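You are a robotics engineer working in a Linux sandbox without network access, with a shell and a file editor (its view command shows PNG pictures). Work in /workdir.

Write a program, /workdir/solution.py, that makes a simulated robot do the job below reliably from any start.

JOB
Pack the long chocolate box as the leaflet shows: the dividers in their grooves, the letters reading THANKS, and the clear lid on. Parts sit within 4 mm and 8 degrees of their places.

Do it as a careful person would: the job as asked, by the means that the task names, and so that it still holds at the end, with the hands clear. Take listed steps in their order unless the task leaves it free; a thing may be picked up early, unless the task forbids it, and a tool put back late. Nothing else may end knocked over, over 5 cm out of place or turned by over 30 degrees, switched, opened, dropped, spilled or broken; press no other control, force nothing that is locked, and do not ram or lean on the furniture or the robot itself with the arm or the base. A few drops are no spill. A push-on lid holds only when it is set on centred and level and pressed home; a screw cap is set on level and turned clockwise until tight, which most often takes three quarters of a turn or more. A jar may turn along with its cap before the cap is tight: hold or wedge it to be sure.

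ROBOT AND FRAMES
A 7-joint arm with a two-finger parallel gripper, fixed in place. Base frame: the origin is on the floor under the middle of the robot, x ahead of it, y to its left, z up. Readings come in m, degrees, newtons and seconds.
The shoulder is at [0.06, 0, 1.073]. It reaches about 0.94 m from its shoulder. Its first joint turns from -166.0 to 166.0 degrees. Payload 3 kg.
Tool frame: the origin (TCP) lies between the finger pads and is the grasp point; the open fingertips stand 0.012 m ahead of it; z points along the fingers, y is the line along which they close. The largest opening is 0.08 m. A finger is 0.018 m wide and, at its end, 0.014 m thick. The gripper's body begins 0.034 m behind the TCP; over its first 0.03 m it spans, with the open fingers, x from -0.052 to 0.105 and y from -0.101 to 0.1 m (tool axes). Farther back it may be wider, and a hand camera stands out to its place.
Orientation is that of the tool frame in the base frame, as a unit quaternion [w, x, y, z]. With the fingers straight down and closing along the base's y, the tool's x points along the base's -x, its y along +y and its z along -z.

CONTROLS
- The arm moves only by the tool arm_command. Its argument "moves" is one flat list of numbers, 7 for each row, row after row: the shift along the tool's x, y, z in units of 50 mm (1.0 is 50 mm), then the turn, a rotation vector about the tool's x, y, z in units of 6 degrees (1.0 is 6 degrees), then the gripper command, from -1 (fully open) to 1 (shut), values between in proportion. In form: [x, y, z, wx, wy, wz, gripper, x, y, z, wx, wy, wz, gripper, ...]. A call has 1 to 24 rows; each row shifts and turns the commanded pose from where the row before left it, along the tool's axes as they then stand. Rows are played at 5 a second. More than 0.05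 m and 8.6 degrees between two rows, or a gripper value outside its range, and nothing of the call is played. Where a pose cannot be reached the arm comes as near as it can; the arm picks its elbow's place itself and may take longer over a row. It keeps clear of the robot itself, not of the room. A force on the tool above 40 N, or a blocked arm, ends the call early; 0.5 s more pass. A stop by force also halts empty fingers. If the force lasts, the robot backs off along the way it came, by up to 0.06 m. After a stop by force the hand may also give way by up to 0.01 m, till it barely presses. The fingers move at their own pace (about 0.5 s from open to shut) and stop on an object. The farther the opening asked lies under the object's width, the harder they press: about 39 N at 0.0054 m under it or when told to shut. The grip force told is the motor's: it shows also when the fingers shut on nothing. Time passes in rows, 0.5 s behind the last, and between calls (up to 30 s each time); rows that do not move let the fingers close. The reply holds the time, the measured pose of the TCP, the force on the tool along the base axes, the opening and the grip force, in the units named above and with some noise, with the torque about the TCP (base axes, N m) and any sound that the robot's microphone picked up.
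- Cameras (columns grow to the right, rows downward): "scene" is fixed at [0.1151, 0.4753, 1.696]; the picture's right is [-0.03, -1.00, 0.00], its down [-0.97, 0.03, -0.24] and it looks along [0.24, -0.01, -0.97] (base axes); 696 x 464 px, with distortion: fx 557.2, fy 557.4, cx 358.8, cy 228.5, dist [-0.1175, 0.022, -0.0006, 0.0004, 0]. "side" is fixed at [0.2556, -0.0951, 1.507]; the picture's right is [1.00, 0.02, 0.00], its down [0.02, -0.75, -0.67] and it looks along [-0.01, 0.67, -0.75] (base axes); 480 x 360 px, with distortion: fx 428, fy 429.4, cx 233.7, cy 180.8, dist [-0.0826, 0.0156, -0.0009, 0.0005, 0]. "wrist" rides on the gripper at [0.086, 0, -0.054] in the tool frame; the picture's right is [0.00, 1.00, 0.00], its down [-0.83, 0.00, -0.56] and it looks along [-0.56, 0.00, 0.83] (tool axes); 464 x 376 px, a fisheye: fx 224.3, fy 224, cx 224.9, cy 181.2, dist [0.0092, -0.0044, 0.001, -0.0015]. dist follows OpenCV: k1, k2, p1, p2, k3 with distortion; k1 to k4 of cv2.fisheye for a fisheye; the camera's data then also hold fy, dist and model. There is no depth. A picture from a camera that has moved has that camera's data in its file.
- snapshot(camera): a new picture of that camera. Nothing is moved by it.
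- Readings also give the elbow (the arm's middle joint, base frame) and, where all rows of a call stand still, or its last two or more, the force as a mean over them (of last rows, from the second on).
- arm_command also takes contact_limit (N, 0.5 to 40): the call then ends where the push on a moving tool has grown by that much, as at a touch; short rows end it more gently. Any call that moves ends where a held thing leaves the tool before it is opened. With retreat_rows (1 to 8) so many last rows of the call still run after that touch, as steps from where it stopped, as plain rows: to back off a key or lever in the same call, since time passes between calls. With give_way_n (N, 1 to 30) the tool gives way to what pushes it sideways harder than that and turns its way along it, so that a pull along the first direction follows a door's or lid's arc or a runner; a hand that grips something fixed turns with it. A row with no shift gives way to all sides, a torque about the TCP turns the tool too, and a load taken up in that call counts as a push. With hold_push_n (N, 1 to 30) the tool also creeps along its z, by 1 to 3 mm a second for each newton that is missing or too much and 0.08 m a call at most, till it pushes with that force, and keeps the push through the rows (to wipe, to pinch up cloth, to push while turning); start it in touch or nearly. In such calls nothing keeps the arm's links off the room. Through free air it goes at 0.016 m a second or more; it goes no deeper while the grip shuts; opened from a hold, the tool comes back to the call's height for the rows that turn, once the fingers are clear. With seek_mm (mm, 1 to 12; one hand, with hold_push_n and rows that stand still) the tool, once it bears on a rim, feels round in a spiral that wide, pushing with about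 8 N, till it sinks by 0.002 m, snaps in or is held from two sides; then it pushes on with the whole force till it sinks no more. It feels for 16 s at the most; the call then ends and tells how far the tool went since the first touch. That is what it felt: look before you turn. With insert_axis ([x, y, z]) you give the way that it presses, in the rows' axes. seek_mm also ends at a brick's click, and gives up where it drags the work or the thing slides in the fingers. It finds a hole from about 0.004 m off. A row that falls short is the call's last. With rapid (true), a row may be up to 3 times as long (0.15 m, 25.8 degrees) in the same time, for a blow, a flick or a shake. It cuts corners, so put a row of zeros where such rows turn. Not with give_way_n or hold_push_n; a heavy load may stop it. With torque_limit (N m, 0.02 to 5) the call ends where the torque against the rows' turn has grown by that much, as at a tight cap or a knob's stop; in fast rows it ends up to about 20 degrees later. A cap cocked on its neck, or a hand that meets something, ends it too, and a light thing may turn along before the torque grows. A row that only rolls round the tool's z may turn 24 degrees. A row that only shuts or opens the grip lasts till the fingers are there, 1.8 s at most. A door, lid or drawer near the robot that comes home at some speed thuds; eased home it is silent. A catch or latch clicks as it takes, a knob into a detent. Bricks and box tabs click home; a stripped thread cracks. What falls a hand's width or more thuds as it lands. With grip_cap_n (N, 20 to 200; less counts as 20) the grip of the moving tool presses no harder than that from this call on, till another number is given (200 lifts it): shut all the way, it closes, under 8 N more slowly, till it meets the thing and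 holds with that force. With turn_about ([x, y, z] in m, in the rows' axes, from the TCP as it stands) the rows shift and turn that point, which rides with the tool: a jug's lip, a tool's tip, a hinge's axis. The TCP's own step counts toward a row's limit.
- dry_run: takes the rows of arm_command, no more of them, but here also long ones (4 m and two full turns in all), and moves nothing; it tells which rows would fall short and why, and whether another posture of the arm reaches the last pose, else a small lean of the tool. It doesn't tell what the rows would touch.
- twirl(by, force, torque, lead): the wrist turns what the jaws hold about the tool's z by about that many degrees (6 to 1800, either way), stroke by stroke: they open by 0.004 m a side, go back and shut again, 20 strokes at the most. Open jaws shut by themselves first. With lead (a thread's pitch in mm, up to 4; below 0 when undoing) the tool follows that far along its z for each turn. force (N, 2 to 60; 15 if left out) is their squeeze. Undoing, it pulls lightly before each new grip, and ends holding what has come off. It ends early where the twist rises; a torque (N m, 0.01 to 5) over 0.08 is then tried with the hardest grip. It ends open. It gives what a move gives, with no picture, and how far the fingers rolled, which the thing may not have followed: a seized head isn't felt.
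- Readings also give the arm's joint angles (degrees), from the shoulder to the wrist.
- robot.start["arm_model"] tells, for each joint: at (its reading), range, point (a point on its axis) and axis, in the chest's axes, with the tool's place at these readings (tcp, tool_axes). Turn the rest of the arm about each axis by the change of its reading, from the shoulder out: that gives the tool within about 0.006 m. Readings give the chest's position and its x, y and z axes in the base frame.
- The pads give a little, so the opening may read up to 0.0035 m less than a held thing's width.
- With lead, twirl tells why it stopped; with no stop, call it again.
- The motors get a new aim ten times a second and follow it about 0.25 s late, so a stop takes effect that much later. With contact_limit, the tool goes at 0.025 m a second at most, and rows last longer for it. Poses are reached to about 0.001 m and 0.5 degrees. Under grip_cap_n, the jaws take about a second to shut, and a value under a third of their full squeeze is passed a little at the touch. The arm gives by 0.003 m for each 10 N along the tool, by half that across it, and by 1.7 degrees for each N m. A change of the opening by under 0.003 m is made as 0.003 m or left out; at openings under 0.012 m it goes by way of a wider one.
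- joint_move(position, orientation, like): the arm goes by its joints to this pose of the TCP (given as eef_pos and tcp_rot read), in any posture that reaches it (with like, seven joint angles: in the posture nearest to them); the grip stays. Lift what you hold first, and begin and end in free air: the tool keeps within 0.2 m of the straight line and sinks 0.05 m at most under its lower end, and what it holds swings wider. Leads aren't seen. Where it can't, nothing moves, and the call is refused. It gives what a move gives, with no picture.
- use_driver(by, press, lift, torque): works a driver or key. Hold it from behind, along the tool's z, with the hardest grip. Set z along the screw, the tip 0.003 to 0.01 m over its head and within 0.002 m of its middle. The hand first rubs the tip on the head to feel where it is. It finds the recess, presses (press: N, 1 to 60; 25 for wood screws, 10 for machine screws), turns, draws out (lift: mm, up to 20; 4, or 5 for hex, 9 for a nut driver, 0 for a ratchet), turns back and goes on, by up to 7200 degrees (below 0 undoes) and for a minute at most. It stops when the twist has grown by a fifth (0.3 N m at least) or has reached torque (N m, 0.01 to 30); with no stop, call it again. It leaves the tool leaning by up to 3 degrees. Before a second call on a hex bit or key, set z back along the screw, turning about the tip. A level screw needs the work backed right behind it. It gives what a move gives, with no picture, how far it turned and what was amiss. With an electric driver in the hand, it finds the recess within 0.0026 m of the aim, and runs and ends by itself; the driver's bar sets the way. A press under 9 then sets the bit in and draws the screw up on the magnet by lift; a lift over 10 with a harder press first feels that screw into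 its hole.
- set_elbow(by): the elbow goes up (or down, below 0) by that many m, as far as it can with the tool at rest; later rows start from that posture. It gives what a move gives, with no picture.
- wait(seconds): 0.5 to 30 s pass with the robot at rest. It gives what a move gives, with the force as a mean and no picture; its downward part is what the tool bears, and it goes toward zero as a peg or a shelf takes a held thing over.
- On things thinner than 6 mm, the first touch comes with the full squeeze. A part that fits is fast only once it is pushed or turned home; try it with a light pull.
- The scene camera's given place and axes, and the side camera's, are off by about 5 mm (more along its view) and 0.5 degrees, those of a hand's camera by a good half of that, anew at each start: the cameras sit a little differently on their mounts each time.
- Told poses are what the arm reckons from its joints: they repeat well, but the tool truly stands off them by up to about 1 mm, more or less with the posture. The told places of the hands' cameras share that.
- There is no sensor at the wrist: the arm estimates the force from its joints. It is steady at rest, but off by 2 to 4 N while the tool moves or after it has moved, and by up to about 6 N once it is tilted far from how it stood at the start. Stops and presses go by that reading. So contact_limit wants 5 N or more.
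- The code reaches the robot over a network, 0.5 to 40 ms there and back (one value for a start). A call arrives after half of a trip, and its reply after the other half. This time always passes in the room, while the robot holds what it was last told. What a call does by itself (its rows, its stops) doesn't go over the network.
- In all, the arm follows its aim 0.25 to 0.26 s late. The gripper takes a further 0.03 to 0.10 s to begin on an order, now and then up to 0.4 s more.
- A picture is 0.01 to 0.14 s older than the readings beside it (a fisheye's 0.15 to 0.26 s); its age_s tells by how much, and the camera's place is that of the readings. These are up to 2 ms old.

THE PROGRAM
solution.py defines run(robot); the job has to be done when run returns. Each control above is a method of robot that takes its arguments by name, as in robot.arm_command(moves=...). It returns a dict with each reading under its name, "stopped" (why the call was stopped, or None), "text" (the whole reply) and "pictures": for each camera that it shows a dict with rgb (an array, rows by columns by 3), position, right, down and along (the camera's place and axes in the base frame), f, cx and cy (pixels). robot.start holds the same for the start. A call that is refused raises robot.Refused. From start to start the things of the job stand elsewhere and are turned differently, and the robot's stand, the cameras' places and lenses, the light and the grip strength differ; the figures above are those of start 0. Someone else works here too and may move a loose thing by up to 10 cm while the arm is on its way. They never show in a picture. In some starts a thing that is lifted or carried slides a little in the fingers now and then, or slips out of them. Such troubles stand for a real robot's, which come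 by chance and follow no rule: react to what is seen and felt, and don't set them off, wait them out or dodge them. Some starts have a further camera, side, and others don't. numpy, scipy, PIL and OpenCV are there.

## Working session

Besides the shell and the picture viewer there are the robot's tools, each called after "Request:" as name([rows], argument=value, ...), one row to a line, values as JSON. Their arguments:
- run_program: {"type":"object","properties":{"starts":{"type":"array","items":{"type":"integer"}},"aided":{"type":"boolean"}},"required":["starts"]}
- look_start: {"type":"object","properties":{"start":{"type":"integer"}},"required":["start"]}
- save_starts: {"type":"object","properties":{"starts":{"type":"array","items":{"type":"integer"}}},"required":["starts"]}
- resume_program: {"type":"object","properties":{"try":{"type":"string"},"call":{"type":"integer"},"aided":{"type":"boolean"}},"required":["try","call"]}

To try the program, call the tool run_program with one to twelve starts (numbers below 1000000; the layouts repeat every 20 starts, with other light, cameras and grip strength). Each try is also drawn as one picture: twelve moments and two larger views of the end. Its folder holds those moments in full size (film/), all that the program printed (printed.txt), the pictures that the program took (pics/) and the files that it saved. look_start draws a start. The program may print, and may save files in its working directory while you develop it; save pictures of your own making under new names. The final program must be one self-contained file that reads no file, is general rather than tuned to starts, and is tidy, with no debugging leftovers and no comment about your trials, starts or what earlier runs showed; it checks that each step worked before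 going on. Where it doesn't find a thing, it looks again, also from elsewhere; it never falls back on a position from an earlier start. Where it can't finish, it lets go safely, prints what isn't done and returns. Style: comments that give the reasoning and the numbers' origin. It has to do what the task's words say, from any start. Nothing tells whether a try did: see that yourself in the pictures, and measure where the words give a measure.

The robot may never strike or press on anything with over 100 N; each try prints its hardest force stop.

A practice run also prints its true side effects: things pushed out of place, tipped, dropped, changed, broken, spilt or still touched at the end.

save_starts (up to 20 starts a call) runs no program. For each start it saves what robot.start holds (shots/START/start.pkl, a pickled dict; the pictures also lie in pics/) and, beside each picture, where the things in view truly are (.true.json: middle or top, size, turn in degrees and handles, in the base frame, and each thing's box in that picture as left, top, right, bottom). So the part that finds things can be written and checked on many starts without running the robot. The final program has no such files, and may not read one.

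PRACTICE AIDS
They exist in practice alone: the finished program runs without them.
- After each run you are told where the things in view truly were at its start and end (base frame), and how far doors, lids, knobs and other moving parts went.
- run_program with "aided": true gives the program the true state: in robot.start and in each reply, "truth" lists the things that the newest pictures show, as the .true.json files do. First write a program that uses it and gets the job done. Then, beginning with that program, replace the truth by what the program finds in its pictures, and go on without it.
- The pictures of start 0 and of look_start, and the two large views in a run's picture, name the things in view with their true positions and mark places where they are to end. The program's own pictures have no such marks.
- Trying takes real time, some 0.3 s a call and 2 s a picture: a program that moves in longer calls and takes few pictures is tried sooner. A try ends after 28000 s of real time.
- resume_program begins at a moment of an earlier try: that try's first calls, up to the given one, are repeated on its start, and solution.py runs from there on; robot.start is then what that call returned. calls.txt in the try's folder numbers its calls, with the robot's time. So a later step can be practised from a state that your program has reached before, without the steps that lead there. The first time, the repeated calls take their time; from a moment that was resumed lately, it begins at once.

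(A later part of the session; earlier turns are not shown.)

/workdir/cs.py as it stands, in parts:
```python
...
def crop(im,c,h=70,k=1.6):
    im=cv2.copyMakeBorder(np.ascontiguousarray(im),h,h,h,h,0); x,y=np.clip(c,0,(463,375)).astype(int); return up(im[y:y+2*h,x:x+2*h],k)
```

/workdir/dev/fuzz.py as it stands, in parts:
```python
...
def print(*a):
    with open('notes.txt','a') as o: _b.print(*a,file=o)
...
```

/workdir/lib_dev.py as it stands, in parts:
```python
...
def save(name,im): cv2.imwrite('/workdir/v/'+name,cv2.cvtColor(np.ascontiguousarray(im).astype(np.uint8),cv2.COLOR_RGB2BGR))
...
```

View /workdir/v/c249.png

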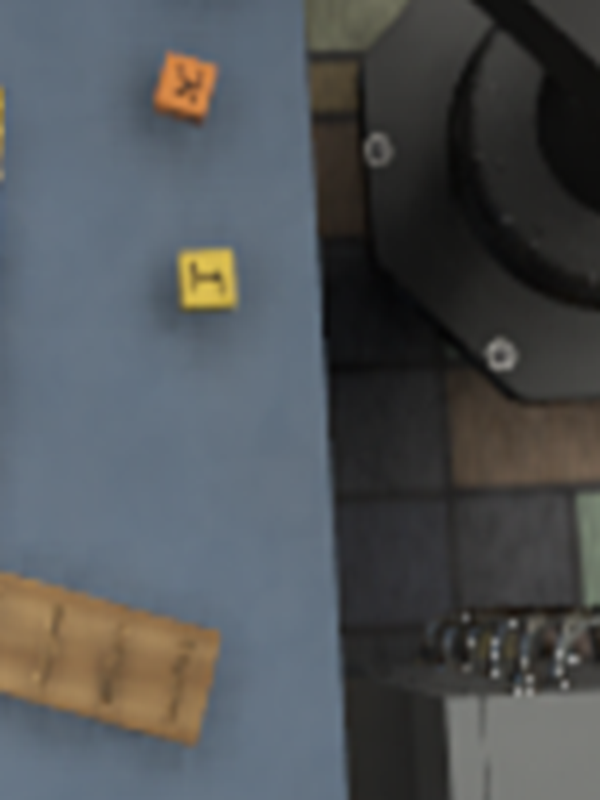

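```bash
cd /workdir && python -c "
from PIL import Image
im=Image.open('runs/048_start249/film/07_243s.png'); print(im.size)
im.crop((240,170,380,360)).resize((560,760),Image.LANCZOS).save('v/c249.png')"; cat src/g_job.py
```

```text
(640, 400)

# ------------------------------------------------------------------------------------ workplace

STEADY = (1.5, 1.5, 0.7, 0.3, 0.3, 0.6)     # how far a standing part seems to move from view to view


def groove(box, index):
    """Where a divider belongs: its length lies across the box."""
    return box @ flat((index - 2) * PITCH, 0, 90, FLOOR + CARD[2])


def slot(rack, index):
    return rack @ shift(0, (index - 2) * 36, 10 + CARD[2])


def cell(box, letter):
    return box @ shift((WORD.index(letter) - 2.5) * PITCH, 0, FLOOR + LETTER[2])


def lid_seat(box):
    """The lid goes over the walls and stands on the base."""
    return box @ shift(z=FLOOR + LID[2])


def half_size(name):
    return dict(divider=CARD, lid=LID, rack=PLATE).get(name, LETTER)


def both_ways(where):
    return [where, where @ turn(z=180)]


def nearest_way(where, like):
    """Of the two ways round of a symmetric part, the one that is turned most like a given pose."""
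    return max(both_ways(where), key=lambda way: way[:3, 0] @ like[:3, 0])


def hover(tool):
    return raised(tool, max(CARRY_HEIGHT + 3 - tool[2, 3], 20))


class Parts(dict):
    """The poses of the things on the table, by name."""

    def __missing__(self, name):
        raise Missing(name)


class Workplace:
    """What is known of the things on the table, and the ways to find out more."""

    def __init__(self, robot):
        self.robot, self.arm, self.mount, self.parts = robot, Arm(robot), MOUNT, Parts()
        self.grooves, self.cells, self.slots = set(), set(), set(range(5))      # those that are filled
        self.held = self.grip = None        # the name of the held part, and its pose in the tool frame
        self.table = None
        self.alarms = []                    # each letter that was not found close up, and where
        # The fixed camera is aimed at the middle of the work.
        scene = robot.start['pictures']['scene']
        eye = np.multiply(scene['position'], 1000) - (0, 0, TABLE_HEIGHT)
        self.centre = (eye - np.multiply(scene['along'], eye[2] / scene['along'][2]))[:2]

    def blocks(self, *names):
        blocks = []
        for name in names:
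            where = self.parts.get(name)
            if where is None:
                continue
            if name == 'leaflet':
                blocks += LEAFLET.at(where)
            elif name == 'box':
                blocks += BOX.at(where) + [Block(-CARD, CARD, groove(where, i)) for i in self.grooves]
                blocks += [Block(-LETTER, LETTER, cell(where, letter)) for letter in self.cells]
            elif name == 'rack':
                blocks += RACK.at(where) + [Block(-CARD, CARD, slot(where, i)) for i in self.slots]
            elif name not in WORD:
                blocks.append(Block(-half_size(name), half_size(name), where))
            else:                   # a loose letter, however it may be turned or propped up
                blocks.append(centred(19, 19, 0, max(35, where[2, 3] + 18), flat(*where[:2, 3], 0)))
        return blocks

    def others(self, *names):
        return self.blocks(*(name for name in self.parts if name not in names))

    def around(self, *worked):
        return Surroundings(self.others('leaflet', *worked), self.blocks('leaflet'), self.blocks(*worked), self.table)

    def held_block(self):
        return self.held and Block(-half_size(self.held), half_size(self.held), self.grip)

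    def feasible(self, tool, opening, *worked):
        """Whether the hand can come down to this pose from above."""
        if not (in_reach(tool) and in_reach(hover(tool))):
            return False
        around = self.around(*worked)
        return around.clear(tool, opening) and around.clear(hover(tool), opening)

    def free(self, tool):
        return in_reach(tool) and self.around().clear(tool, self.arm.opening, self.held_block())

    def go(self, tools):
        """Go to the first of these poses that there is a free way to."""
        for tool in filter(self.free, tools):
            for again in (False, True):     # the wrist may flip on the way
                if self.arm.flipped:
                    self.arm.unflip()
                way = self.arm.way_to(tool, self.around(), self.held_block())
                if not way:
                    break
                self.arm.move(*way)
                if again or not self.arm.flipped:
                    return
        raise NoWay('there is no free way')

    def look(self):
        picture = self.robot.snapshot(camera='wrist')['pictures']['wrist']
        view = View(picture, self.arm.width, self.mount, 1)
        view.balance(table_gain(view, view.tool[:2, 3]))
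        if self.held and self.held != 'lid':
            view.hand.append(self.held_block().moved(view.tool).grown(1))
        return view

    def look_from(self, tools):
        self.go(tools)
        return self.look()

    def look_over(self, tool, aside=0):
        """Look at a place with the hand turned as it is to work there. Where there is room, the
        hand stands back, so that the camera looks steeply down and a held part hides nothing."""
        frame = levelled(hover(tool))
        return self.look_from(frame @ shift(-back, side, up) @ inv(frame) @ hover(tool) for side in (aside, 0)
                              for back, up in ((50, 0), (25, 0), (25, 25), (0, 0), (-25, 25)))

    def viewpoints(self, point, reach, pitches, spins):
        """Poses from which the camera has a point in the middle of its picture, that far away."""
        return [flat(*point[:2], azimuth(point) + spin, point[2]) @ DOWN @ turn(y=pitch)
                @ shift(*-MOUNT[:3, 3] - reach * MOUNT[:3, 2]) for pitch in pitches for spin in spins]

    def survey(self, wide=False):
        """Find everything from high up, where the hand passes over the 265 mm of the leaflet."""
        self.arm.move(raised(self.arm.tool, max(CARRY_HEIGHT - self.arm.tool[2, 3], 0)))
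        if 'leaflet' not in self.parts:
            self.arm.move(raised(self.arm.tool, max(310 - self.arm.tool[2, 3], 0)))
        towards = azimuth(self.centre)
        radius = np.clip(np.linalg.norm(self.centre - SHOULDER[:2]) - 30, 380, 600)
        spots = [(170, 0), (0, 0), (-170, 0)] + wide * [(-330, 60), (-110, 120), (110, 120), (330, 60)]
        views = [self.look_from(from_polar(radius - back - more, towards + swing, 310, 180 - swing, 15, 0)
                                for more in (0, 60)) for aside, back in spots for swing in [np.degrees(aside / radius)]]
        if self.mount is MOUNT:
            self.calibrate(views)
        chart = self.chart_of(views)
        for name in ('box', 'rack', 'lid', *WORD):
            if name != self.held and name not in self.cells:
                self.find(name, chart)

    def chart_of(self, views):
        """The chart of the whole table. The hand mustn't come down before the leaflet is known."""
        chart = Chart(views, self.centre)
        leaflet = find_leaflet(chart)
        self.parts['leaflet'] = self.parts['leaflet'] if leaflet is None else leaflet
        chart.hide(self.blocks('leaflet')[:1])
        self.table = Table(chart)
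        return chart

    def find(self, name, chart):
        """Look a part up on a chart; returns whether it is there."""
        taken = np.zeros(chart.xy.shape[:2], bool)
        for other, x, y in (('box', 122, 38), ('rack', 38, 98)):
            if name not in (other, 'box') and other in self.parts:
                taken |= chart.covered(self.parts[other], x, y)
        if name == 'S' and 'lid' in self.parts:     # from afar, the ribbon blurs to its colour
            taken |= chart.covered(self.parts['lid'], 18, 36)
        if name in WORD:
            return self.find_letter(name, chart, taken)
        finder = dict(box=find_box, rack=find_rack, lid=find_lid)[name]
        where = finder(chart, taken | (self.table.overhang(chart.xy) > 60))
        if where is not None:
            where[2, 3] = LID[2] * (name == 'lid')      # from afar, heights are off by some mm
            # The slots and cells keep their numbers; at first, the word is to read from the side
            # that the leaflet is read from.
            self.parts[name] = nearest_way(where, self.parts.get(name, self.parts['leaflet']))
        return where is not None

    def find_letter(self, letter, chart, taken):
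        """On the table or, after a fall, on the box or the rack. A place that has been a false alarm
        is only tried again when there is no better one."""
        def alarms(place):
            return sum(name == letter and distance(place, other) < 25 for name, other in self.alarms)

        on_table = self.table.overhang(chart.xy) < 15
        places = [flat(*spot, 0, 15) for spot in letter_patches(chart, letter, on_table & ~taken)]
        for view in chart.views:
            view.be_picky(letter)
        places += [flat(*spot, 0, 27) for spot in letter_patches(chart, letter, taken)]
        if places:
            self.parts[letter] = min(places, key=alarms)
        return any(not alarms(place) for place in places)

    def aloft(self, where):
        """Whether a letter lies on the box or the rack."""
        return min(block.gap((*where[:2, 3], 3)) for block in self.blocks('box', 'rack')) < 8

    def search(self, name):
        """Look for a part around where it was, and failing that on the whole table."""
        if name in self.parts and self.mount is not MOUNT:
            point = self.parts[name][:3, 3]
            with suppress(NoWay):
                views = [self.look_from(self.viewpoints(point, 270, (15, 0, 35), spins))
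                         for spins in ((210, 180, 250, 290), (150, 180, 110))]
                chart = Chart(views, point[:2])
                chart.hide(self.blocks('leaflet')[:1])
                if self.find(name, chart):
                    return
        self.survey(wide=True)

    def calibrate(self, views):
        """Find the camera's true place on the hand: seen with the hand turned and tipped in
        different ways, the box has to stay where it is."""
        self.find('box', self.chart_of(views))
        box, views = self.parts['box'], list(views)
        for reach, pitches, spins in ((230, (25, 12, 0), (180, 200, 160)), (190, (0, 25), (110, 130, 150)),
                                      (190, (0, 25), (200, 180, 220)), (190, (25, 0), (290, 260, 230))):
            with suppress(NoWay):
                views.append(self.look_from(self.viewpoints(box[:3, 3], reach, pitches, spins)))
        for _ in range(3):      # with a better mount, a view that was fitted to the wrong edges comes right
            fits = [fit_lengthwise(BOX, view, box, (4, 4, 3, 0.5, 0.5, 1), self.blocks('leaflet')) for view in views]
            good = [(view, where) for view, (where, share) in zip(views, fits) if share > 0.55]
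            if len(good) < 5:
                raise Missing('box')
            mount, box = fit_mount(BOX, *zip(*good), flat(*box[:2, 3], heading_of(box)))
            for view in views:
                view.mount = mount
        self.mount, self.parts['box'] = mount, box

    def refit(self, name, view):
        """Measure the box, the rack or the lid again; it has to be about where it was."""
        last, others = self.parts[name], self.others(name, 'lid')
        if name == 'lid':
            where, share = fit_lid(view, flat(*last[:2, 3], heading_of(last), LID[2]), (2, 3, 0.7, 0.3, 0.3, 2), others)
        else:                   # what it holds hides some of its edges, and goes along with it
            model = copy.copy(BOX if name == 'box' else RACK)
            model.blocks = [block.moved(inv(last)) for block in self.blocks(name)]
            where, share = fit_lengthwise(model, view, flat(*last[:2, 3], heading_of(last)), STEADY, others)
        if share < 0.58:
            raise Missing(name)
        self.parts[name] = levelled(where)
        return self.parts[name]

    def close_views(self, near):
        """Pictures of a spot from some 140 mm, from one side and the other."""
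        # The camera's places; the second lot serves where the leaflet leaves little room.
        lots = ([(35, 55), (35, -55), (100, 50), (100, -50), (15, 0)],
                [(60, 110), (60, -110), (150, 0), (130, 100), (130, -100)])
        spins = np.clip(polar(self.arm.tool)[3], 130, 330), 180, 230, 130, 280, 350
        for spots, pitch, spin in product(lots, (0, 15, 30, -15), spins):
            frame, lean = flat(*near[:2], azimuth(near) + spin, 90), DOWN @ turn(y=pitch)
            ahead = apply(lean, MOUNT[:3, 3])[0]
            tools = list(filter(self.free, (frame @ shift(x - ahead, y) @ lean for x, y in spots)))
            for tool in tools if len(tools) > 1 else ():
                with suppress(NoWay):
                    yield self.look_from([tool])

    def measure_letter(self, letter):
        """A loose letter's full pose, from two views or more, and whether its strokes were seen.
        On the box or the rack it is partly hidden, so more views and fewer edges are asked for."""
        near, aloft, silhouettes = self.parts[letter][:3, 3], self.aloft(self.parts[letter]), []
        blocks = self.blocks('box', 'rack', 'leaflet')
        for count, view in enumerate(islice(self.close_views(near), 7)):
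            if aloft:
                view.be_picky(letter)
            silhouette = Silhouette(view, letter, near, blocks)
            if silhouette.found:
                silhouettes.append(silhouette)
                near = silhouette.at_height(27 if aloft else 15)
                if len(silhouettes) > 1 + aloft:
                    where, read, share = letter_pose(letter, silhouettes, near, blocks)
                    if share > 0.55 - 0.1 * aloft and (read or count > 3):
                        self.parts[letter] = grounded(where, (FLOOR,) if self.aloft(where) else (0, BOARD))
                        return self.parts[letter], read
            elif count > 1 and not silhouettes:
                break
        self.alarms.append((letter, self.parts[letter]))
        raise Missing(letter)

    def clues_in(self, views):
        """The box's base, the known dividers, the H and the leaflet's picture are golden themselves."""
        box, rack = self.blocks('box'), self.blocks('rack')
        walls, wood = box[1:len(BOX.blocks)], rack[:len(RACK.blocks)]
        golden = [block for block in box + rack if block not in walls + wood]
        golden += self.blocks('H') + self.blocks('leaflet')[:1]
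        return [Clues(view, walls + wood + self.blocks(*'TANKS'), golden) for view in views]

    def empty_seats(self):
        """The grooves and slots without a divider: the set that each would join, its index and its pose."""
        return [(filled, index, place_in(self.parts[name], index))
                for filled, place_in, name in ((self.grooves, groove, 'box'), (self.slots, slot, 'rack'))
                for index in range(5) if index not in filled]

    def divider_near(self, near):
        """The likeliest pose of a stray divider around a spot, and its score."""
        views = list(islice(self.close_views(near), 4))
        if not views:
            return pose(near), 0
        for name in ('box', 'rack'):        # fishing for it may have moved them
            if self.blocks(name)[0].gap(near) < 60:
                with suppress(Missing):
                    self.refit(name, views[0])
        clues, box = self.clues_in(views), self.parts['box']
        relief = Relief(self.others('divider', 'leaflet'), near)
        loose = list(relief.settle(improve(clues, loose_guesses(near, relief))))
        lots = [lot for _, _, place in self.empty_seats() for lot in seat_guesses(place)]
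        return best_of(loose + improve(clues, [*lots, *floor_guesses(box)]))

    def measure_divider(self, origin):
        """The pose of the one that fell. It is looked for where it was lost, and then around there,
        first towards where it came from. Chance scores up to 0.19, but so may one deep in the box."""
        last, finds = self.parts['divider'][:3, 3], []
        ring = last + np.pad(115 * COMPASS[::4], ((0, 0), (0, 1)))
        for near in (last, *sorted(ring, key=lambda spot: distance(pose(spot), origin))):
            card, score = self.divider_near(near)
            if score > 0.16 and np.linalg.norm((card[:3, 3] - near)[:2]) > 35:      # it shows best from right over it
                card, score = self.divider_near(card[:3, 3])
            finds.append((card, score))
            if score > 0.2:
                break
        card, score = best_of(finds)
        if score < 0.1:
            raise Trouble('the fallen divider is not to be seen')
        self.parts['divider'] = card
        return card

    def measure_lid(self):
        """The lid's full pose, however it has fallen."""
        near = self.parts['lid'][:3, 3]
        clues = [LidClues(view) for view in islice(self.close_views(near), 4)]
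        lid, score = best_of(improve(clues, lid_guesses(clues, near))) if clues else (None, 0)
        if score < 0.1:         # its ribbon alone gives 0.2, other violet things about 0
            raise Missing('lid')
        self.parts['lid'] = lid
        return lid
```

View /workdir/v/c249.png

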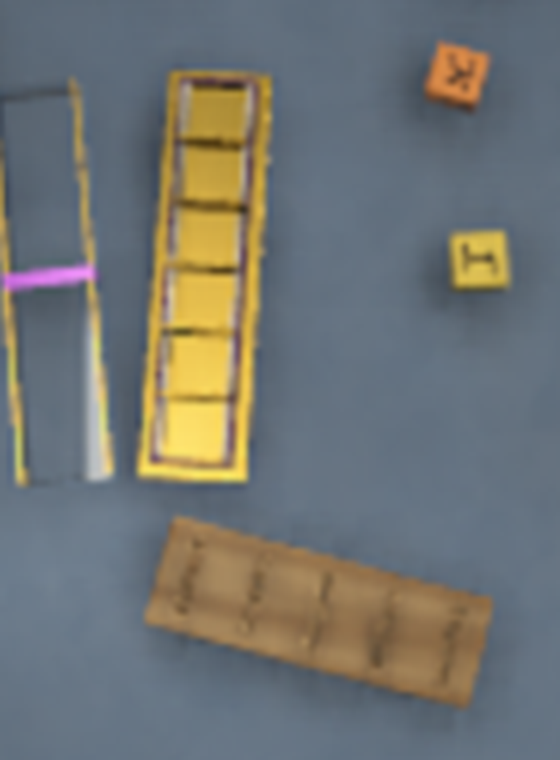

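```bash
cd /workdir && cat dev/log.py; cat tr.sh notes.sh; cat rp.py; head -30 runs/048_start243/calls.txt | cut -c1-200
```

```text
import pickle as _pk, traceback as _tb, copy as _cp
_LOG=[]; _N=[0]; _CALL=[0]
_look=Workplace.look
def _lk(self,*a,**k):
    v=_look(self,*a,**k); _N[0]+=1; v.number=_N[0]; v.opening=self.arm.width; v.gain=np.median(v.rgb[100:250,100:350].reshape(-1,3)/np.maximum(v.picture['rgb'][100:250,100:350].reshape(-1,3),1),0); return v
Workplace.look=_lk
_mv=Arm.move
def _move(self,*g,**k):
    try: return _mv(self,*g,**k)
    finally:
        with open('trace.txt','a') as o: o.write(f"      miss {six_of(inv(g[-1])@self.tool).round(1)}\n")
Arm.move=_move
_fit=fit
def fit(model,views,guess,sigma,blocks=(),reach=8):
    vs=[(v.number,v.opening,v.mount.copy(),v.gain) for v in views]
    r=_fit(model,views,guess,sigma,blocks,reach)
    _LOG.append(dict(model=dict(model.__dict__,blocks=[(b.frame,b.half) for b in model.blocks]),views=vs,guess=guess,sigma=sigma,blocks=[(b.frame,b.half) for b in blocks],reach=reach,out=r,caller='/'.join(f.name for f in _tb.extract_stack()[-4:-1])))
    return r
_STATE=[]
_att=Packer.attempt
def attempt(self,action,*a):
    _STATE.append(dict(call=_CALL[0],what=(action.__name__,*a),parts=dict(self.parts),grooves=set(self.grooves),cells=set(self.cells),slots=set(self.slots),mount=self.mount,tool=self.arm.tool,bare=self.table and self.table.bare,centre=self.centre))
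    return _att(self,action,*a)
Packer.attempt=attempt
_run=run
class _R:
    def __init__(s,r): s._r=r; s.start=r.start; s.Refused=r.Refused
    def __getattr__(s,n):
        def f(**k):
            r=getattr(s._r,n)(**k); _CALL[0]+=1
            with open('trace.txt','a') as o:
                o.write(f"{_CALL[0]} pic{_N[0]+(n=='snapshot')} {n} {'/'.join(f.name for f in _tb.extract_stack()[7:-1] if f.name not in ('attempt','_move','play','_lk','look','<genexpr>'))} rows={len(k.get('moves',[]))//7} t={r.get('time_s')} p={r.get('eef_pos')} f={r.get('force')} w={r.get('grip_width')} J5={(r.get('joint angles') or [0]*7)[4:6]} {r.get('stopped') or ''} {r['text'][:200] if r.get('would fall short') else ''} {r.get('sound') or r.get('sounds') or ''}\n")
            return r
        return f
def run(robot):
    np.set_printoptions(suppress=True,linewidth=200)
    open('trace.txt','w').close()
    try: _run(_R(robot))
    finally: _pk.dump(_LOG,open('fits.pkl','wb')); _pk.dump(_STATE,open('state.pkl','wb'))
#!/bin/bash
# tr.sh run first last
grep -v dry_run /workdir/runs/$1/trace.txt | paste -sd' ' | sed 's/ \([0-9]* pic[0-9]\)/\n\1/g' | sed 's/arm_command //; s/  */ /g; s/rows=0 t=None.*//; s/place_[a-z]*\///; s/: the force on the tool changed by as much as was asked[^m]*mm[^m]*/ TOUCH /; s/look_over\/look_from/lo/; s/\/move//' | awk -v a=$2 -v b=$3 '$1>=a && $1<=b' | cut -c1-220
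#!/bin/bash
for d in /workdir/runs/$1_*; do echo "== $(basename $d)"; cat $d/notes.txt | grep -v "slipped out\|   seat" | paste -sd' ' | sed 's/  */ /g; s/done \([0-9A-Za-z]*\) \([0-9]*\)/done\1@\2\n/g; s/Trouble: the /T:/g; s/DROP [a-zA-Z]* \[[^]]*\] call/DROP/g; s/\. / /g; s/\.\]/]/g; s/\.0 / /g'; done
from lib_dev import *
import main as M
from main import *
np.set_printoptions(suppress=True,linewidth=200)
class Run:
    def __init__(s,d):
        s.d=sorted(glob.glob(f'/workdir/runs/{d}*'))[0]; s.P=pics(s.d); f=glob.glob(s.d+'/**/fits.pkl',recursive=True); s.F=pickle.load(open(f[0],'rb')) if f else []
    def view(s,t):
        v=View(s.P[t[0]],t[1],t[2],t[3]); v.number=t[0]; return v
    def get(s,i):
        f=s.F[i]; B=lambda l:[Block(-h,h,fr) for fr,h in l]
        m=Model.__new__(Model); m.__dict__.update(f['model']); m.blocks=B(m.blocks)
        return m,[s.view(t) for t in f['views']],f['guess'],f['sigma'],B(f['blocks']),f['reach']
    def list(s,a=0,b=None):
        for i,f in list(enumerate(s.F))[a:b]: print(i,f['caller'],[t[0] for t in f['views']],len(f['model']['points']),round(f['out'][1],2),six_of(inv(f['guess'])@f['out'][0]).round(1),'z',f['out'][0][2,3].round(1))
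def overlay(m,v,W,blocks=(),k=3,pad=25,size=None):
    im=up(v.rgb.clip(0,255).astype(np.uint8),k).copy()
    i,px,n,sl=edge_profiles(m,v,W,blocks,2)
    if len(i):
        off,f=nearest_edges(sl,2)
        for p,o,ok in zip(px,off,f): cv2.circle(im,(int((p[0]+.5)*k*16-8),int((p[1]+.5)*k*16-8)),20,(0,255,0) if ok and abs(o)<.9 else (255,0,0),-1,cv2.LINE_AA,4)
    else: px=v.project(W[None,:3,3])
    if size:
        c=((px.min(0)+px.max(0))/2*k).astype(int); im=cv2.copyMakeBorder(im,size[1],size[1],size[0],size[0],0); im=im[c[1]+size[1]//2:c[1]+size[1]*3//2,c[0]+size[0]//2:c[0]+size[0]*3//2].copy()
    cv2.putText(im,str(getattr(v,'number','')),(4,16),0,.55,(255,255,0),1)
    return im
def shows(r,idx,k=2.5,size=(800,500),cols=2):
    ims=[]
    for i in idx:
        m,vs,g,s,b,_=r.get(i); ims.append(overlay(m,vs[-1],r.F[i]['out'][0],b,k,size=size))
    save('a.png',grid(ims,cols))
class FakeArm:
    opening=80
def packer(parts,**k):
    p=Packer.__new__(Packer); p.arm=FakeArm(); p.parts=Parts(parts); p.grooves=set(); p.cells=set(); p.slots=set(range(5)); p.held=p.grip=p.table=None; p.__dict__.update(k); return p
def state(d,i):
    s=pickle.load(open(sorted(glob.glob(f'/workdir/runs/{d}*'))[0]+'/state.pkl','rb'))
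    if i is None: return [(k,x['call'],x['what']) for k,x in enumerate(s)]
    s=dict(s[i]); p=packer(s.pop('parts'),**s); p.arm.tool=s['tool']; p.table=table_of(s['bare'],s['centre']); return p
def table_of(bare,centre):
    if bare is None: return None
    t=Table.__new__(Table); t.chart=Chart([],centre); t.bare=bare; t.clearing=ndimage.distance_transform_edt(bare)*2.5; t.sides=ConvexHull(t.chart.xy[bare]).equations; return t
def why(p,tool,opening,*w):
    a=p.around(*w); out=set()
    for t in (tool,hover(tool)):
        body=apply(t,HAND); f=apply(t,finger_points(opening)); pts=np.vstack([body,f])
        wr=wrist_of(t); fa=apply(flat(*wr[:2],azimuth(wr),wr[2]),FOREARM)
        if not in_reach(t): out.add('reach')
        if a.table and a.table.overhang(pts[pts[:,2]<160]).max(initial=0)>115: out.add('edge')
        if min(b.gap(np.vstack([pts,fa])).min() for b in a.tall)<=7: out.add('leaflet')
        if f[:,2].min()<=1: out.add('tips')
        if body[:,2].min()<=6: out.add('body')
        for n in p.parts:
            if n!='leaflet' and min(b.gap(body if n in w else pts).min() for b in p.blocks(n))<=2: out.add(n)
    return '+'.join(sorted(out))
def layouts():
    L={}
    for f in sorted(glob.glob('/workdir/runs/0[3-9]*/state.pkl')):
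        d=f.split('/')[-2]
        try:
            if len(state(d,None))>1: state(d,1); L[int(d.split('start')[1])%20]=d
        except Exception: pass
    return dict(sorted(L.items()))
1 0.9 s arm_command
2 1.9 s arm_command
3 1.9 s dry_run
4 6.2 s arm_command
5 6.2 s snapshot
6 6.3 s dry_run
7 7.8 s arm_command
8 7.8 s snapshot
9 7.8 s dry_run
10 9.4 s arm_command
11 9.4 s snapshot
12 11.3 s dry_run
13 14.1 s arm_command
14 14.1 s snapshot
15 14.1 s dry_run
16 17.6 s arm_command
17 17.7 s snapshot
18 17.7 s dry_run
19 21.8 s arm_command
20 21.9 s snapshot
21 21.9 s dry_run
22 26.0 s arm_command
23 26.0 s snapshot
24 34.9 s arm_command
25 34.9 s dry_run
26 37.8 s arm_command
27 37.8 s snapshot
28 39.2 s arm_command
29 41.0 s arm_command
30 42.5 s arm_command
```

```bash
cd /workdir && cat src/f_arm.py src/c_parts.py
```

```text
# ------------------------------------------------------------------------------------------ arm

def polar(tool):
    """A tool pose as (radius, azimuth, height, spin, pitch, roll). The spin is the heading of the
    tool's x less the azimuth. The last joint can't go round: it leaves out spins of 25 to 80."""
    heading, pitch, roll = Rotation.from_matrix((tool @ DOWN)[:3, :3]).as_euler('ZYX', degrees=True)
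    towards = azimuth(tool[:3, 3])
    return np.array([np.linalg.norm((tool[:3, 3] - SHOULDER)[:2]), towards, tool[2, 3],
                     (heading - towards - 52) % 360 + 52, -pitch, roll])


def from_polar(radius, towards, height, spin, pitch, roll):
    return flat(*SHOULDER[:2], towards) @ flat(radius, 0, spin, height) @ DOWN @ turn(y=pitch) @ turn(x=roll)


def wrist_of(tool):
    """The wrist's centre: 207 mm behind the TCP and 88 mm off the tool's axis, on the robot's side."""
    behind = apply(tool, (0, 0, -207))
    inward = SHOULDER - behind
    inward -= tool[:3, 2] * (inward @ tool[:3, 2])
    return behind + 88 * inward / np.linalg.norm(inward)


def in_reach(tool):
    """A quick test, with the links of the arm's model: 327 and 393 mm. Folded, they put the wrist
    205 mm from the shoulder; the hand tips outward by 33 degrees past the forearm at the most."""
    radius, towards, _, spin, _, _ = polar(tool)
    wrist = wrist_of(tool) - SHOULDER
    span = np.linalg.norm(wrist)
    if not (205 < span < 712 and 85 < spin < 380):
        return False
    bend = np.arccos((393 ** 2 + span ** 2 - 327 ** 2) / (2 * 393 * span))
    forearm = 12 + np.degrees(bend - np.arcsin(wrist[2] / span))
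    dip = np.degrees(np.arccos(tool[:3, 2] @ flat(0, 0, towards)[:3, 0]))
    # The hand has to stay 100 mm from the middle of the robot's base.
    return dip > forearm - 28 and (
        radius > 300 or np.linalg.norm(apply(tool, HAND)[:, :2] - SHOULDER[:2], axis=1).min() > 100)


# What stands out behind the fingers: the body, the camera on its bracket, and the flange.
HAND = np.vstack([Block((-34, -101, -110), (34, 101, -34)).surface(12),
                  Block((-52, -45, -90), (105, 45, -34)).surface(12),
                  Block((-50, -50, -260), (50, 50, -110)).surface(35)])
# The wrist and the end of the forearm, around the wrist's centre: x points away from the robot.
FOREARM = Block((-200, -130, -60), (60, 130, 60)).surface(30)


@lru_cache(None)
def finger_points(opening):
    return np.vstack([block.surface(6) for block in hand_blocks(opening)[1:]])


class Surroundings:
    """What the hand has to keep clear of: low things, the tall leaflet, the parts being worked on,
    which only the fingers may come near, and whatever stands beside the table."""

    def __init__(self, low, tall, worked, table):
        self.low, self.tall, self.worked, self.table = low, tall, worked, table

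    def clear(self, tool, opening, held=None):
        body, fingers = apply(tool, HAND), apply(tool, finger_points(opening))
        points = np.vstack([body, fingers] + ([held.moved(tool).surface(10)] if held else []))
        # Low down, the hand juts out over the edge by no more than it takes to get a letter there.
        if self.table and self.table.overhang(points[points[:, 2] < 160]).max(initial=0) > 115:
            return False
        wrist = wrist_of(tool)
        forearm = apply(flat(*wrist[:2], azimuth(wrist), wrist[2]), FOREARM)
        # The leaflet is given more room than the rest, since it is only measured from afar.
        tests = ((self.low, points[points[:, 2] < 50], 2), (self.worked, body[body[:, 2] < 50], 2),
                 (self.tall, np.vstack([points, forearm]), 7))
        return fingers[:, 2].min() > 1 and body[:, 2].min() > 6 and all(
            block.gap(near).min(initial=99) > room for blocks, near, room in tests for block in blocks)


GRIP_FORCE = 20         # N, the gentlest grip there is: the parts are card, chocolate and thin plastic
EMPTY = 0.7             # the opening of shut fingers reads 0.2, and 1.5 on a divider
CARRY_HEIGHT = 72       # of the TCP; what it holds then passes 12 mm over the tallest loose part


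class Arm:
    """Moves the tool to poses. It ends some 0.5 mm off the commanded one; about half of such a miss
    lasts and half is chance, so the next move takes out half of it."""

    def __init__(self, robot):
        self.robot, self.opening = robot, 80
        self.read(robot.start)
        self.origin = self.tool         # where the next move is reckoned from

    def read(self, reply):
        w, x, y, z = reply['tcp_rot']
        self.tool = pose(np.multiply(reply['eef_pos'], 1000) - (0, 0, TABLE_HEIGHT),
                         Rotation.from_quat([x, y, z, w]).as_matrix())
        self.width = 1000 * reply['grip_width']
        roll, bend = reply['joint angles'][4:6]
        self.flipped = abs(roll) > 110 and bend < -12       # the forearm rolled over, the wrist bent back

    def row(self, change):
        six = six_of(change)
        return [*six[:3] / 50, *six[3:] / 6, 1 - self.opening / 40]

    def play(self, rows, **limits):
        """Play rows; returns why the arm stopped short, or None."""
        for first in range(0, len(rows), 24):
            try:
                reply = self.robot.arm_command(moves=[float(x) for row in rows[first:first + 24] for x in row],
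                                               grip_cap_n=GRIP_FORCE, **limits)
            except self.robot.Refused as refusal:
                raise Trouble(f'the arm refused: {refusal}') from refusal
            self.read(reply)
            if reply['stopped']:
                self.origin = self.tool
                return reply['stopped']
        return None

    def move(self, *goals, stride=45, touch=None):
        """Go straight from goal to goal, by `stride` mm a row. With `touch` (N) the move ends at a
        contact, and then returns False."""
        rows, here = [], self.origin
        for goal in goals:
            start, six = here, six_of(inv(here) @ goal)
            count = int(max(np.linalg.norm(six[:3]) / stride, np.linalg.norm(six[3:]) / min(8, stride))) + 1
            for i in range(count):
                there = start @ step(six * (i + 1) / count)
                rows.append(self.row(inv(here) @ there))
                here = there
        stopped = self.play(rows + [self.row(np.eye(4))], **({'contact_limit': touch} if touch else {}))
        short = not stopped and distance(self.tool, here) > 8
        self.origin = self.tool if stopped or short else here @ step(six_of(inv(here) @ self.tool) / 2)
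        if 'left the tool' in (stopped or '') or self.opening == 0 and self.width < EMPTY:
            raise Slipped('the part slipped out of the fingers')
        if stopped and not (touch and 'as much as was asked' in stopped):
            raise Trouble(f'the arm stopped: {stopped}')
        if short:
            raise Trouble('the arm fell short')
        return not stopped

    def set_opening(self, opening):
        self.opening = min(opening, 80)
        self.play([self.row(np.eye(4))] * 2)

    def unflip(self):
        """Near the robot a tipped hand can make the wrist flip over, and then little is in reach.
        A move by the joints turns it back, rising all the way to a pose higher than the leaflet."""
        towards = azimuth(self.tool[:3, 3])
        for radius, height in product((350, 420), (380, 440)):
            goal = from_polar(radius, towards, height, 180, 0, 0)
            x, y, z, w = Rotation.from_matrix(goal[:3, :3]).as_quat()
            with suppress(self.robot.Refused):
                self.read(self.robot.joint_move(position=((goal[:3, 3] + (0, 0, TABLE_HEIGHT)) / 1000).tolist(),
                                                orientation=[w, x, y, z], like=[towards, -30, 0, 150, 0, 60, 0]))
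                self.origin = self.tool
                return

    def accepts(self, goals):
        """Whether the arm itself finds the whole way in reach."""
        rows = [self.row(inv(a) @ b) for a, b in zip([self.tool, *goals], goals)]
        try:
            return not self.robot.dry_run(moves=[float(x) for row in rows for x in row]).get('would fall short')
        except self.robot.Refused:
            return False

    def routes(self, goal, around, held=None):
        """Free ways to a pose, the lowest first. They swing round the shoulder, so that the last
        joint never has to pass its stop, and draw in towards the robot where the leaflet is near.
        The hand makes its large turns 340 mm or more from the shoulder, clear of the robot's body."""
        start, end = polar(self.tool), polar(goal)
        end[1] = start[1] + wrap(end[1] - start[1])
        turning = np.abs(end - start)[3:].max() > 30
        for height, inward in ((CARRY_HEIGHT, 0), (CARRY_HEIGHT, 50), (100, 0), (100, 100), (140, 50),
                               (140, 150), (220, 100), (330, 0)):
            corners = [start, start.copy(), start.copy(), end.copy(), end.copy(), end]
            for corner in corners[1:-1]:
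                corner[2] = max(corner[2], height)
            for corner in corners[2:-2]:
                corner[0] = max(corner[0] - inward, 340 if inward or turning else 0)
            way = []
            for a, b in zip(corners, corners[1:]):
                units = np.abs(b - a) * (1 / 60, a[0] / 57.3 / 60, 1 / 120, 1 / 21, 1 / 15, 1 / 15)
                count = int(np.ceil(np.linalg.norm(units) - 0.02))
                way += [from_polar(*(a + (b - a) * (i + 1) / count)) for i in range(count)]
            if all(around.clear(tool, self.opening, held) for tool in way):
                yield way or [goal]

    def way_to(self, goal, around, held=None):
        return next((way for way in self.routes(goal, around, held)
                     if self.accepts(way[::-1][::len(way) // 24 + 1][::-1])), None)


# ---------------------------------------------------------------------------------------- parts

WORD = 'THANKS'
PITCH = 35.5            # from groove to groove
FLOOR, RIM = 4.0, 18.0  # the box's floor and the top of its walls, over the table
BOARD = 8.0             # the thickness of the setting board
CARD = np.array([19.0, 1.0, 13.0])          # half sizes
LETTER = np.array([15.0, 15.0, 12.0])
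LID = np.array([111.0, 25.0, 16.0])
PLATE = np.array([30.0, 90.0, 5.0])         # of the dividers' rack


def box_model():
    """A gold base, plum walls, and cream liners with the grooves between them. x is the long way."""
    edges = (outline(108, 22, RIM, 'green', 1, (20, 8)) + outline(108, 22, FLOOR, 'yellow', 1, (20, 8))
             + body_edges((115.5, 29.5, 2), 0.2, (24, 10, 0), 'yellow', (0, 0, 2)))
    blocks = [centred(115.5, 29.5, 0, FLOOR)]
    for s in (1, -1):
        blocks += [Block((-108, s * 16.5, FLOOR), (108, s * 22, RIM)),
                   Block((s * 105.5, -22, FLOOR), (s * 108, 22, RIM))]
        edges.append(((s * 105.5, -14, FLOOR), (s * 105.5, 14, FLOOR), 6, (-s, 0, 0), 'yellow'))
        for cell in range(6):
            a, b = (cell - 3) * PITCH + 2, (cell - 2) * PITCH - 2
            edges += [((a + 2, s * 19.5, RIM), (b - 2, s * 19.5, RIM), 4, (0, -s, 0), 'light'),
                      ((a + 2, s * 16.5, RIM), (b - 2, s * 16.5, RIM), 4, (0, s, 0), 'blue')]
            if cell > 0:
                edges += [((x, s * 17.2, RIM), (x, s * 18.8, RIM), 2, (way, 0, 0), 'blue')
                          for x, way in ((a, 1), (a - 4, -1))]
    return Model(edges, blocks)


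def rack_model():
    """A wooden plate with five slot frames, 36 mm apart along y."""
    edges = body_edges(PLATE, 0.3, (14, 24, 0), 'warm', (0, 0, 5))
    return Model(edges, [centred(30, 90, 0, 10)] + [centred(21.2, 2.8, 10, 18, shift(y=36 * i))
                                                    for i in range(-2, 3)])


def lid_edges():
    """Of the clear lid only two gold lines on its top and the ribbon round its middle show."""
    x, y, z = LID
    lines, ribbon = [], []
    for s in (1, -1):
        ribbon.append(((s * 4, 4 - y, z), (s * 4, y - 4, z), 10, (-s, 0, 0), 'violet'))
        for t in (1, -1):
            lines += [((t * 8, s * y, z), (t * (x - 3), s * y, z), 12, (0, -s, 0), 'yellow'),
                      ((t * 8, s * (y - 3), z), (t * (x - 3), s * (y - 3), z), 12, (0, s, 0), 'yellow'),
                      ((t * (x - 1), s * (y - 1.8), z), (t * (x - 1), s * (y - 1.2), z), 2, (-t, 0, 0), 'yellow')]
    return lines, ribbon


def held_card_model():
    """A held divider is seen edge on. Only its near end shows for sure, down to its rounded corner."""
    x, y, z = CARD
    edges = [((x - 0.5, -0.3, 0.5 - z), (x - 0.5, 0.3, 0.5 - z), 8, (0, 0, 1), 'gold')]
    return Model(edges + [((x, s * y, 2 - z), (x, s * y, 4), 6, (0, -s, 0), 'yellow') for s in (1, -1)])


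LEAN = turn(x=-27)      # the leaflet leans back from its foot, which lies along x


def leaflet_model():
    corner = [apply(LEAN, [(s * 210, 0, 3), (s * 210, 0, 290)]) for s in (1, -1)]
    edges = [((-205, 0, 0), (205, 0, 0), 40, LEAN[:3, 2], 'light'),
             (*corner[0], 25, (-1, 0, 0), 'light'), (*corner[1], 25, (1, 0, 0), 'light')]
    stand = [Block((-210, 0, 0), (210, 195, 3)), Block((-112, 100, 0), (112, 195, 190))]      # a sole and gussets
    return Model(edges, [Block((-210, 0, 0), (210, 3, 297), LEAN), *stand])


def s_curve():
    half = [(5.8, 6.6), (2.8, 8.9), (0, 9.3), (-4.2, 8.3), (-6.5, 4.7), (-4.7, 1.5), (0, 0)]
    return [half, [(-x, -y) for x, y in half]]


# The piped letters as strokes, 2.3 mm wide; x is the reader's right, y is up.
STROKES = dict(T=[[(-7, 9), (7, 9)], [(0, 9), (0, -9.5)]],
               H=[[(-7.1, 9), (-7.1, -9)], [(7.1, 9), (7.1, -9)], [(-7.1, 0), (7.1, 0)]],
               A=[[(-7.2, -9.3), (0, 8.7), (7.2, -9.3)], [(-4.5, -3.3), (4.5, -3.3)]],
               N=[[(-7.1, -9), (-7.1, 9), (7.1, -9), (7.1, 9)]],
               K=[[(-6.2, 9), (-6.2, -9)], [(-6, -1), (6.6, 9)], [(-1.8, 1.2), (7.2, -9.3)]],
               S=s_curve())
TWO_WAY = 'HNS'         # these read the same when turned half round


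def segments_of(letter):
    return [(np.array(a), np.array(b)) for line in STROKES[letter] for a, b in zip(line, line[1:])]


def stroke_distance(letter, points):
    """How far points of the top face are from the middle of the nearest stroke."""
    gaps = []
    for a, b in segments_of(letter):
        share = np.clip((points - a) @ (b - a) / ((b - a) @ (b - a)), 0, 1)
        gaps.append(np.linalg.norm(points - a - share[..., None] * (b - a), axis=-1))
    return np.min(gaps, 0)


BOX, RACK, LEAFLET = box_model(), rack_model(), leaflet_model()
LID_LINES, RIBBON = map(Model, lid_edges())
LID_MODEL = Model(sum(lid_edges(), []))
HELD_CARD = held_card_model()


def fit_lengthwise(model, view, guess, sigma, blocks):
    """Like fit, from three starts along x: there, one edge of a groove could be taken for the other."""
    return best_of(fit(model, [view], guess @ shift(x), sigma, blocks, 10) for x in (0, 5, -5))


def fit_held_card(view, guess, sigma):
    """Like fit. An edge in the background could be taken for the card's corner, so its end is first
    followed down to where it stops being more yellow than what lies to both sides of it."""
    slides = np.outer(np.arange(-16, 16, 0.25), (1, 0, 0) if sigma[0] > sigma[2] else (0, 0, -1))
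    sides = np.arange(-5, 5.1, 0.5)
    lines = sample(view.channel('yellow'),
                   view.project(apply(guess, [slides + (CARD[0] - 0.5, y, 0.5 - CARD[2]) for y in sides])))
    # The camera's mount may be off by 2 mm or so; the card shows best close to the fingers.
    ridges = lines[5:-5] - np.maximum(lines[:-10], lines[10:])
    side = np.argmax(ridges[:, 10:50].mean(1) * (1 - 0.1 * np.abs(sides[5:-5])))
    ridge, middle, slides = ridges[side], lines[side + 5], slides + (0, sides[side + 5], 0)
    end = np.argmax(np.cumsum(ridge - max(np.percentile(ridge, 75) / 2, 6))[20:-20]) + 20
    card, beyond = slice(end - 20, end - 4), slice(end + 6, end + 20)
    if min(ridge[card].min(), middle[card].min() - middle[beyond].max()) < 8:
        return guess, 0.0
    return fit(HELD_CARD, [view], guess @ shift(*slides[end]), sigma, reach=2)


def fit_lid(view, guess, sigma, blocks=()):
    """Like fit. The gold lines leave the lid's place along them open, so the ribbon has to show too."""
    where, _ = fit(LID_LINES, [view], guess, sigma, blocks, 20)
    where, ribbon = fit(RIBBON, [view], where, (8, 0, 0, 0, 0, 0), blocks, 40)
    where, share = fit(LID_MODEL, [view], where, np.minimum(sigma, (1, 0.5, 0.5, 0.2, 0.3, 0.3)), blocks, 3)
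    return where, min(share, ribbon)
```

```bash
cd /workdir && for r in 033 034 035 036 037 038 039 040 041 042 043 044 045 046 047 048; do n=$(ls -d runs/${r}_* | wc -l); j=$(cat runs/${r}_*/printed.txt runs/${r}_*/notes.txt 2>/dev/null | grep -c "divider did not go in"); t=$(cat runs/${r}_*/trace.txt 2>/dev/null | grep -c "place_divider/insert/release/set_opening"); echo $r n=$n jams=$j inserted=$t; done; for v in 5 6 7 8 9 10; do ls -ld --time-style=full-iso src_v$v | cut -c30-; done; ls -ld --time-style=full-iso runs/033* runs/034* runs/047* | cut -c30-
```

```text
033 n=12 jams=1 inserted=60
034 n=12 jams=0 inserted=54
035 n=8 jams=9 inserted=6
036 n=8 jams=0 inserted=20
037 n=6 jams=2 inserted=0
038 n=1 jams=0 inserted=0
039 n=1 jams=0 inserted=0
040 n=1 jams=0 inserted=0
041 n=1 jams=0 inserted=0
042 n=1 jams=0 inserted=0
043 n=1 jams=0 inserted=0
044 n=1 jams=0 inserted=0
045 n=1 jams=0 inserted=0
046 n=1 jams=0 inserted=0
047 n=8 jams=5 inserted=0
048 n=10 jams=6 inserted=0
 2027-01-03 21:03:31.005494212 +0000 src_v5
 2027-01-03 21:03:35.665494435 +0000 src_v6
 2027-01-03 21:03:38.149494553 +0000 src_v7
 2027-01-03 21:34:51.884064121 +0000 src_v8
 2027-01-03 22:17:52.128846720 +0000 src_v9
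 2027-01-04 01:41:25.651832540 +0000 src_v10
 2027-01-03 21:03:35.733494438 +0000 runs/033_start200
 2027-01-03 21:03:35.709494437 +0000 runs/033_start201
 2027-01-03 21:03:35.721494437 +0000 runs/033_start202
 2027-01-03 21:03:35.741494438 +0000 runs/033_start203
 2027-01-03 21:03:35.741494438 +0000 runs/033_start204
 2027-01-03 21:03:35.717494437 +0000 runs/033_start205
 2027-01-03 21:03:35.725494438 +0000 runs/033_start206
 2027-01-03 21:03:35.729494438 +0000 runs/033_start207
 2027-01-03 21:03:35.713494437 +0000 runs/033_start208
 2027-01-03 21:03:35.737494438 +0000 runs/033_start209
 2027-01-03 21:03:35.729494438 +0000 runs/033_start210
 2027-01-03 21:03:38.181494555 +0000 runs/033_start211
 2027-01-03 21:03:38.189494555 +0000 runs/034_start212
 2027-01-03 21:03:38.201494556 +0000 runs/034_start213
 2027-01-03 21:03:38.205494556 +0000 runs/034_start214
 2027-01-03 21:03:38.233494557 +0000 runs/034_start215
 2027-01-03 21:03:38.189494555 +0000 runs/034_start216
 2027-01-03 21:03:38.197494556 +0000 runs/034_start217
 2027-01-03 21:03:38.217494557 +0000 runs/034_start218
 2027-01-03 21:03:38.177494555 +0000 runs/034_start219
 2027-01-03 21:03:38.201494556 +0000 runs/034_start223
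 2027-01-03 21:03:38.193494556 +0000 runs/034_start224
 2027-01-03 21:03:38.213494556 +0000 runs/034_start229
 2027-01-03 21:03:38.173494555 +0000 runs/034_start231
 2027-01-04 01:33:44.058269298 +0000 runs/047_start200
 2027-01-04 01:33:03.410267354 +0000 runs/047_start201
 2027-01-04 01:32:09.466264775 +0000 runs/047_start202
 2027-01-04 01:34:44.610272192 +0000 runs/047_start203
 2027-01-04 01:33:33.514268793 +0000 runs/047_start206
 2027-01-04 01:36:31.330277294 +0000 runs/047_start209
 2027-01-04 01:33:38.966269054 +0000 runs/047_start210
 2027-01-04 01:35:04.738273155 +0000 runs/047_start211
```

```bash
cd /workdir && d=$(ls -d runs/034_* | head -1); diff <(sed -n '/^WAYS_IN/,/^def from_above/p;/def check_grip/,/def shows/p;/def place_divider/,/# -- letters/p;/def refit/,/def close_views/p;/^class Arm/,/def unflip/p' $d/solution.py) <(sed -n '/^WAYS_IN/,/^def from_above/p;/def check_grip/,/def shows/p;/def place_divider/,/# -- letters/p;/def refit/,/def close_views/p;/^class Arm/,/def unflip/p' solution.py) | head -120
```

```text
47a48,49
>         short = not stopped and distance(self.tool, here) > 8
>         self.origin = self.tool if stopped or short else here @ step(six_of(inv(here) @ self.tool) / 2)
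52,53c54
<         if not stopped and distance(self.tool, here) > 8:
<             self.origin = self.tool
---
>         if short:
55,56d55
<         if not stopped:
<             self.origin = here @ step(six_of(inv(here) @ self.tool) / 2)
72c71
<             where, share = fit(model, [view], flat(*last[:2, 3], heading_of(last)), STEADY, others, 10)
---
>             where, share = fit_lengthwise(model, view, flat(*last[:2, 3], heading_of(last)), STEADY, others)
119,120c118,119
<             where, share = max((fit(letter_model(self.held), [view], raised(guess, -slide), sigma) for slide in (0, 4, 8)),
<                                key=lambda result: result[1])
---
>             where, share = best_of(fit(letter_model(self.held), [view], raised(guess, -slide), sigma)
>                                    for slide in (0, 4, 8))
161,174c160,176
<         place_in = partial(groove, index=index)
<         if index not in self.grooves:
<             if 'divider' in self.parts:
<                 self.fetch_fallen_divider()
<             elif not self.held:
<                 self.fetch_divider(index)
<             if self.jolted:
<                 self.regrip_divider(index)
<             # With the ends taking turns, one nudge makes up for the other.
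<             self.insert('divider', place_in, True, 14, ENDS[::-1] if index % 2 else ENDS)
<             self.grooves.add(index)
<         if self.needs_redoing(f'divider {index + 1}', self.shows(SEATED_CARD, place_in, 0.6)):
<             self.grooves.remove(index)
<             self.take_out('divider', place_in(self.parts['box']))
---
>         if 'divider' in self.parts:
>             self.fetch_fallen_divider()
>         if index in self.grooves:
>             return
>         if not self.held:
>             self.fetch_divider(index)
>         if self.jolted:
>             self.regrip_divider(index)
>         # With the ends taking turns, one nudge makes up for the other.
>         self.insert('divider', partial(groove, index=index), True, 14, ENDS[::-1] if index % 2 else ENDS)
>         # It counts as a stray one till it has been seen in its groove, from both sides.
>         tool, self.parts['divider'] = raised(self.arm.tool, -20), groove(self.parts['box'], index)
>         views = [self.look_over(tool, aside) for aside in (45, -45)]
>         place = groove(self.refit('box', views[-1]), index)
>         card, score = best_of(improve(self.clues_in(views), seat_guesses(place)))
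>         if score < 0.16 or not self.tick_off(card):
>             raise Trouble('the divider did not show in its groove')
```

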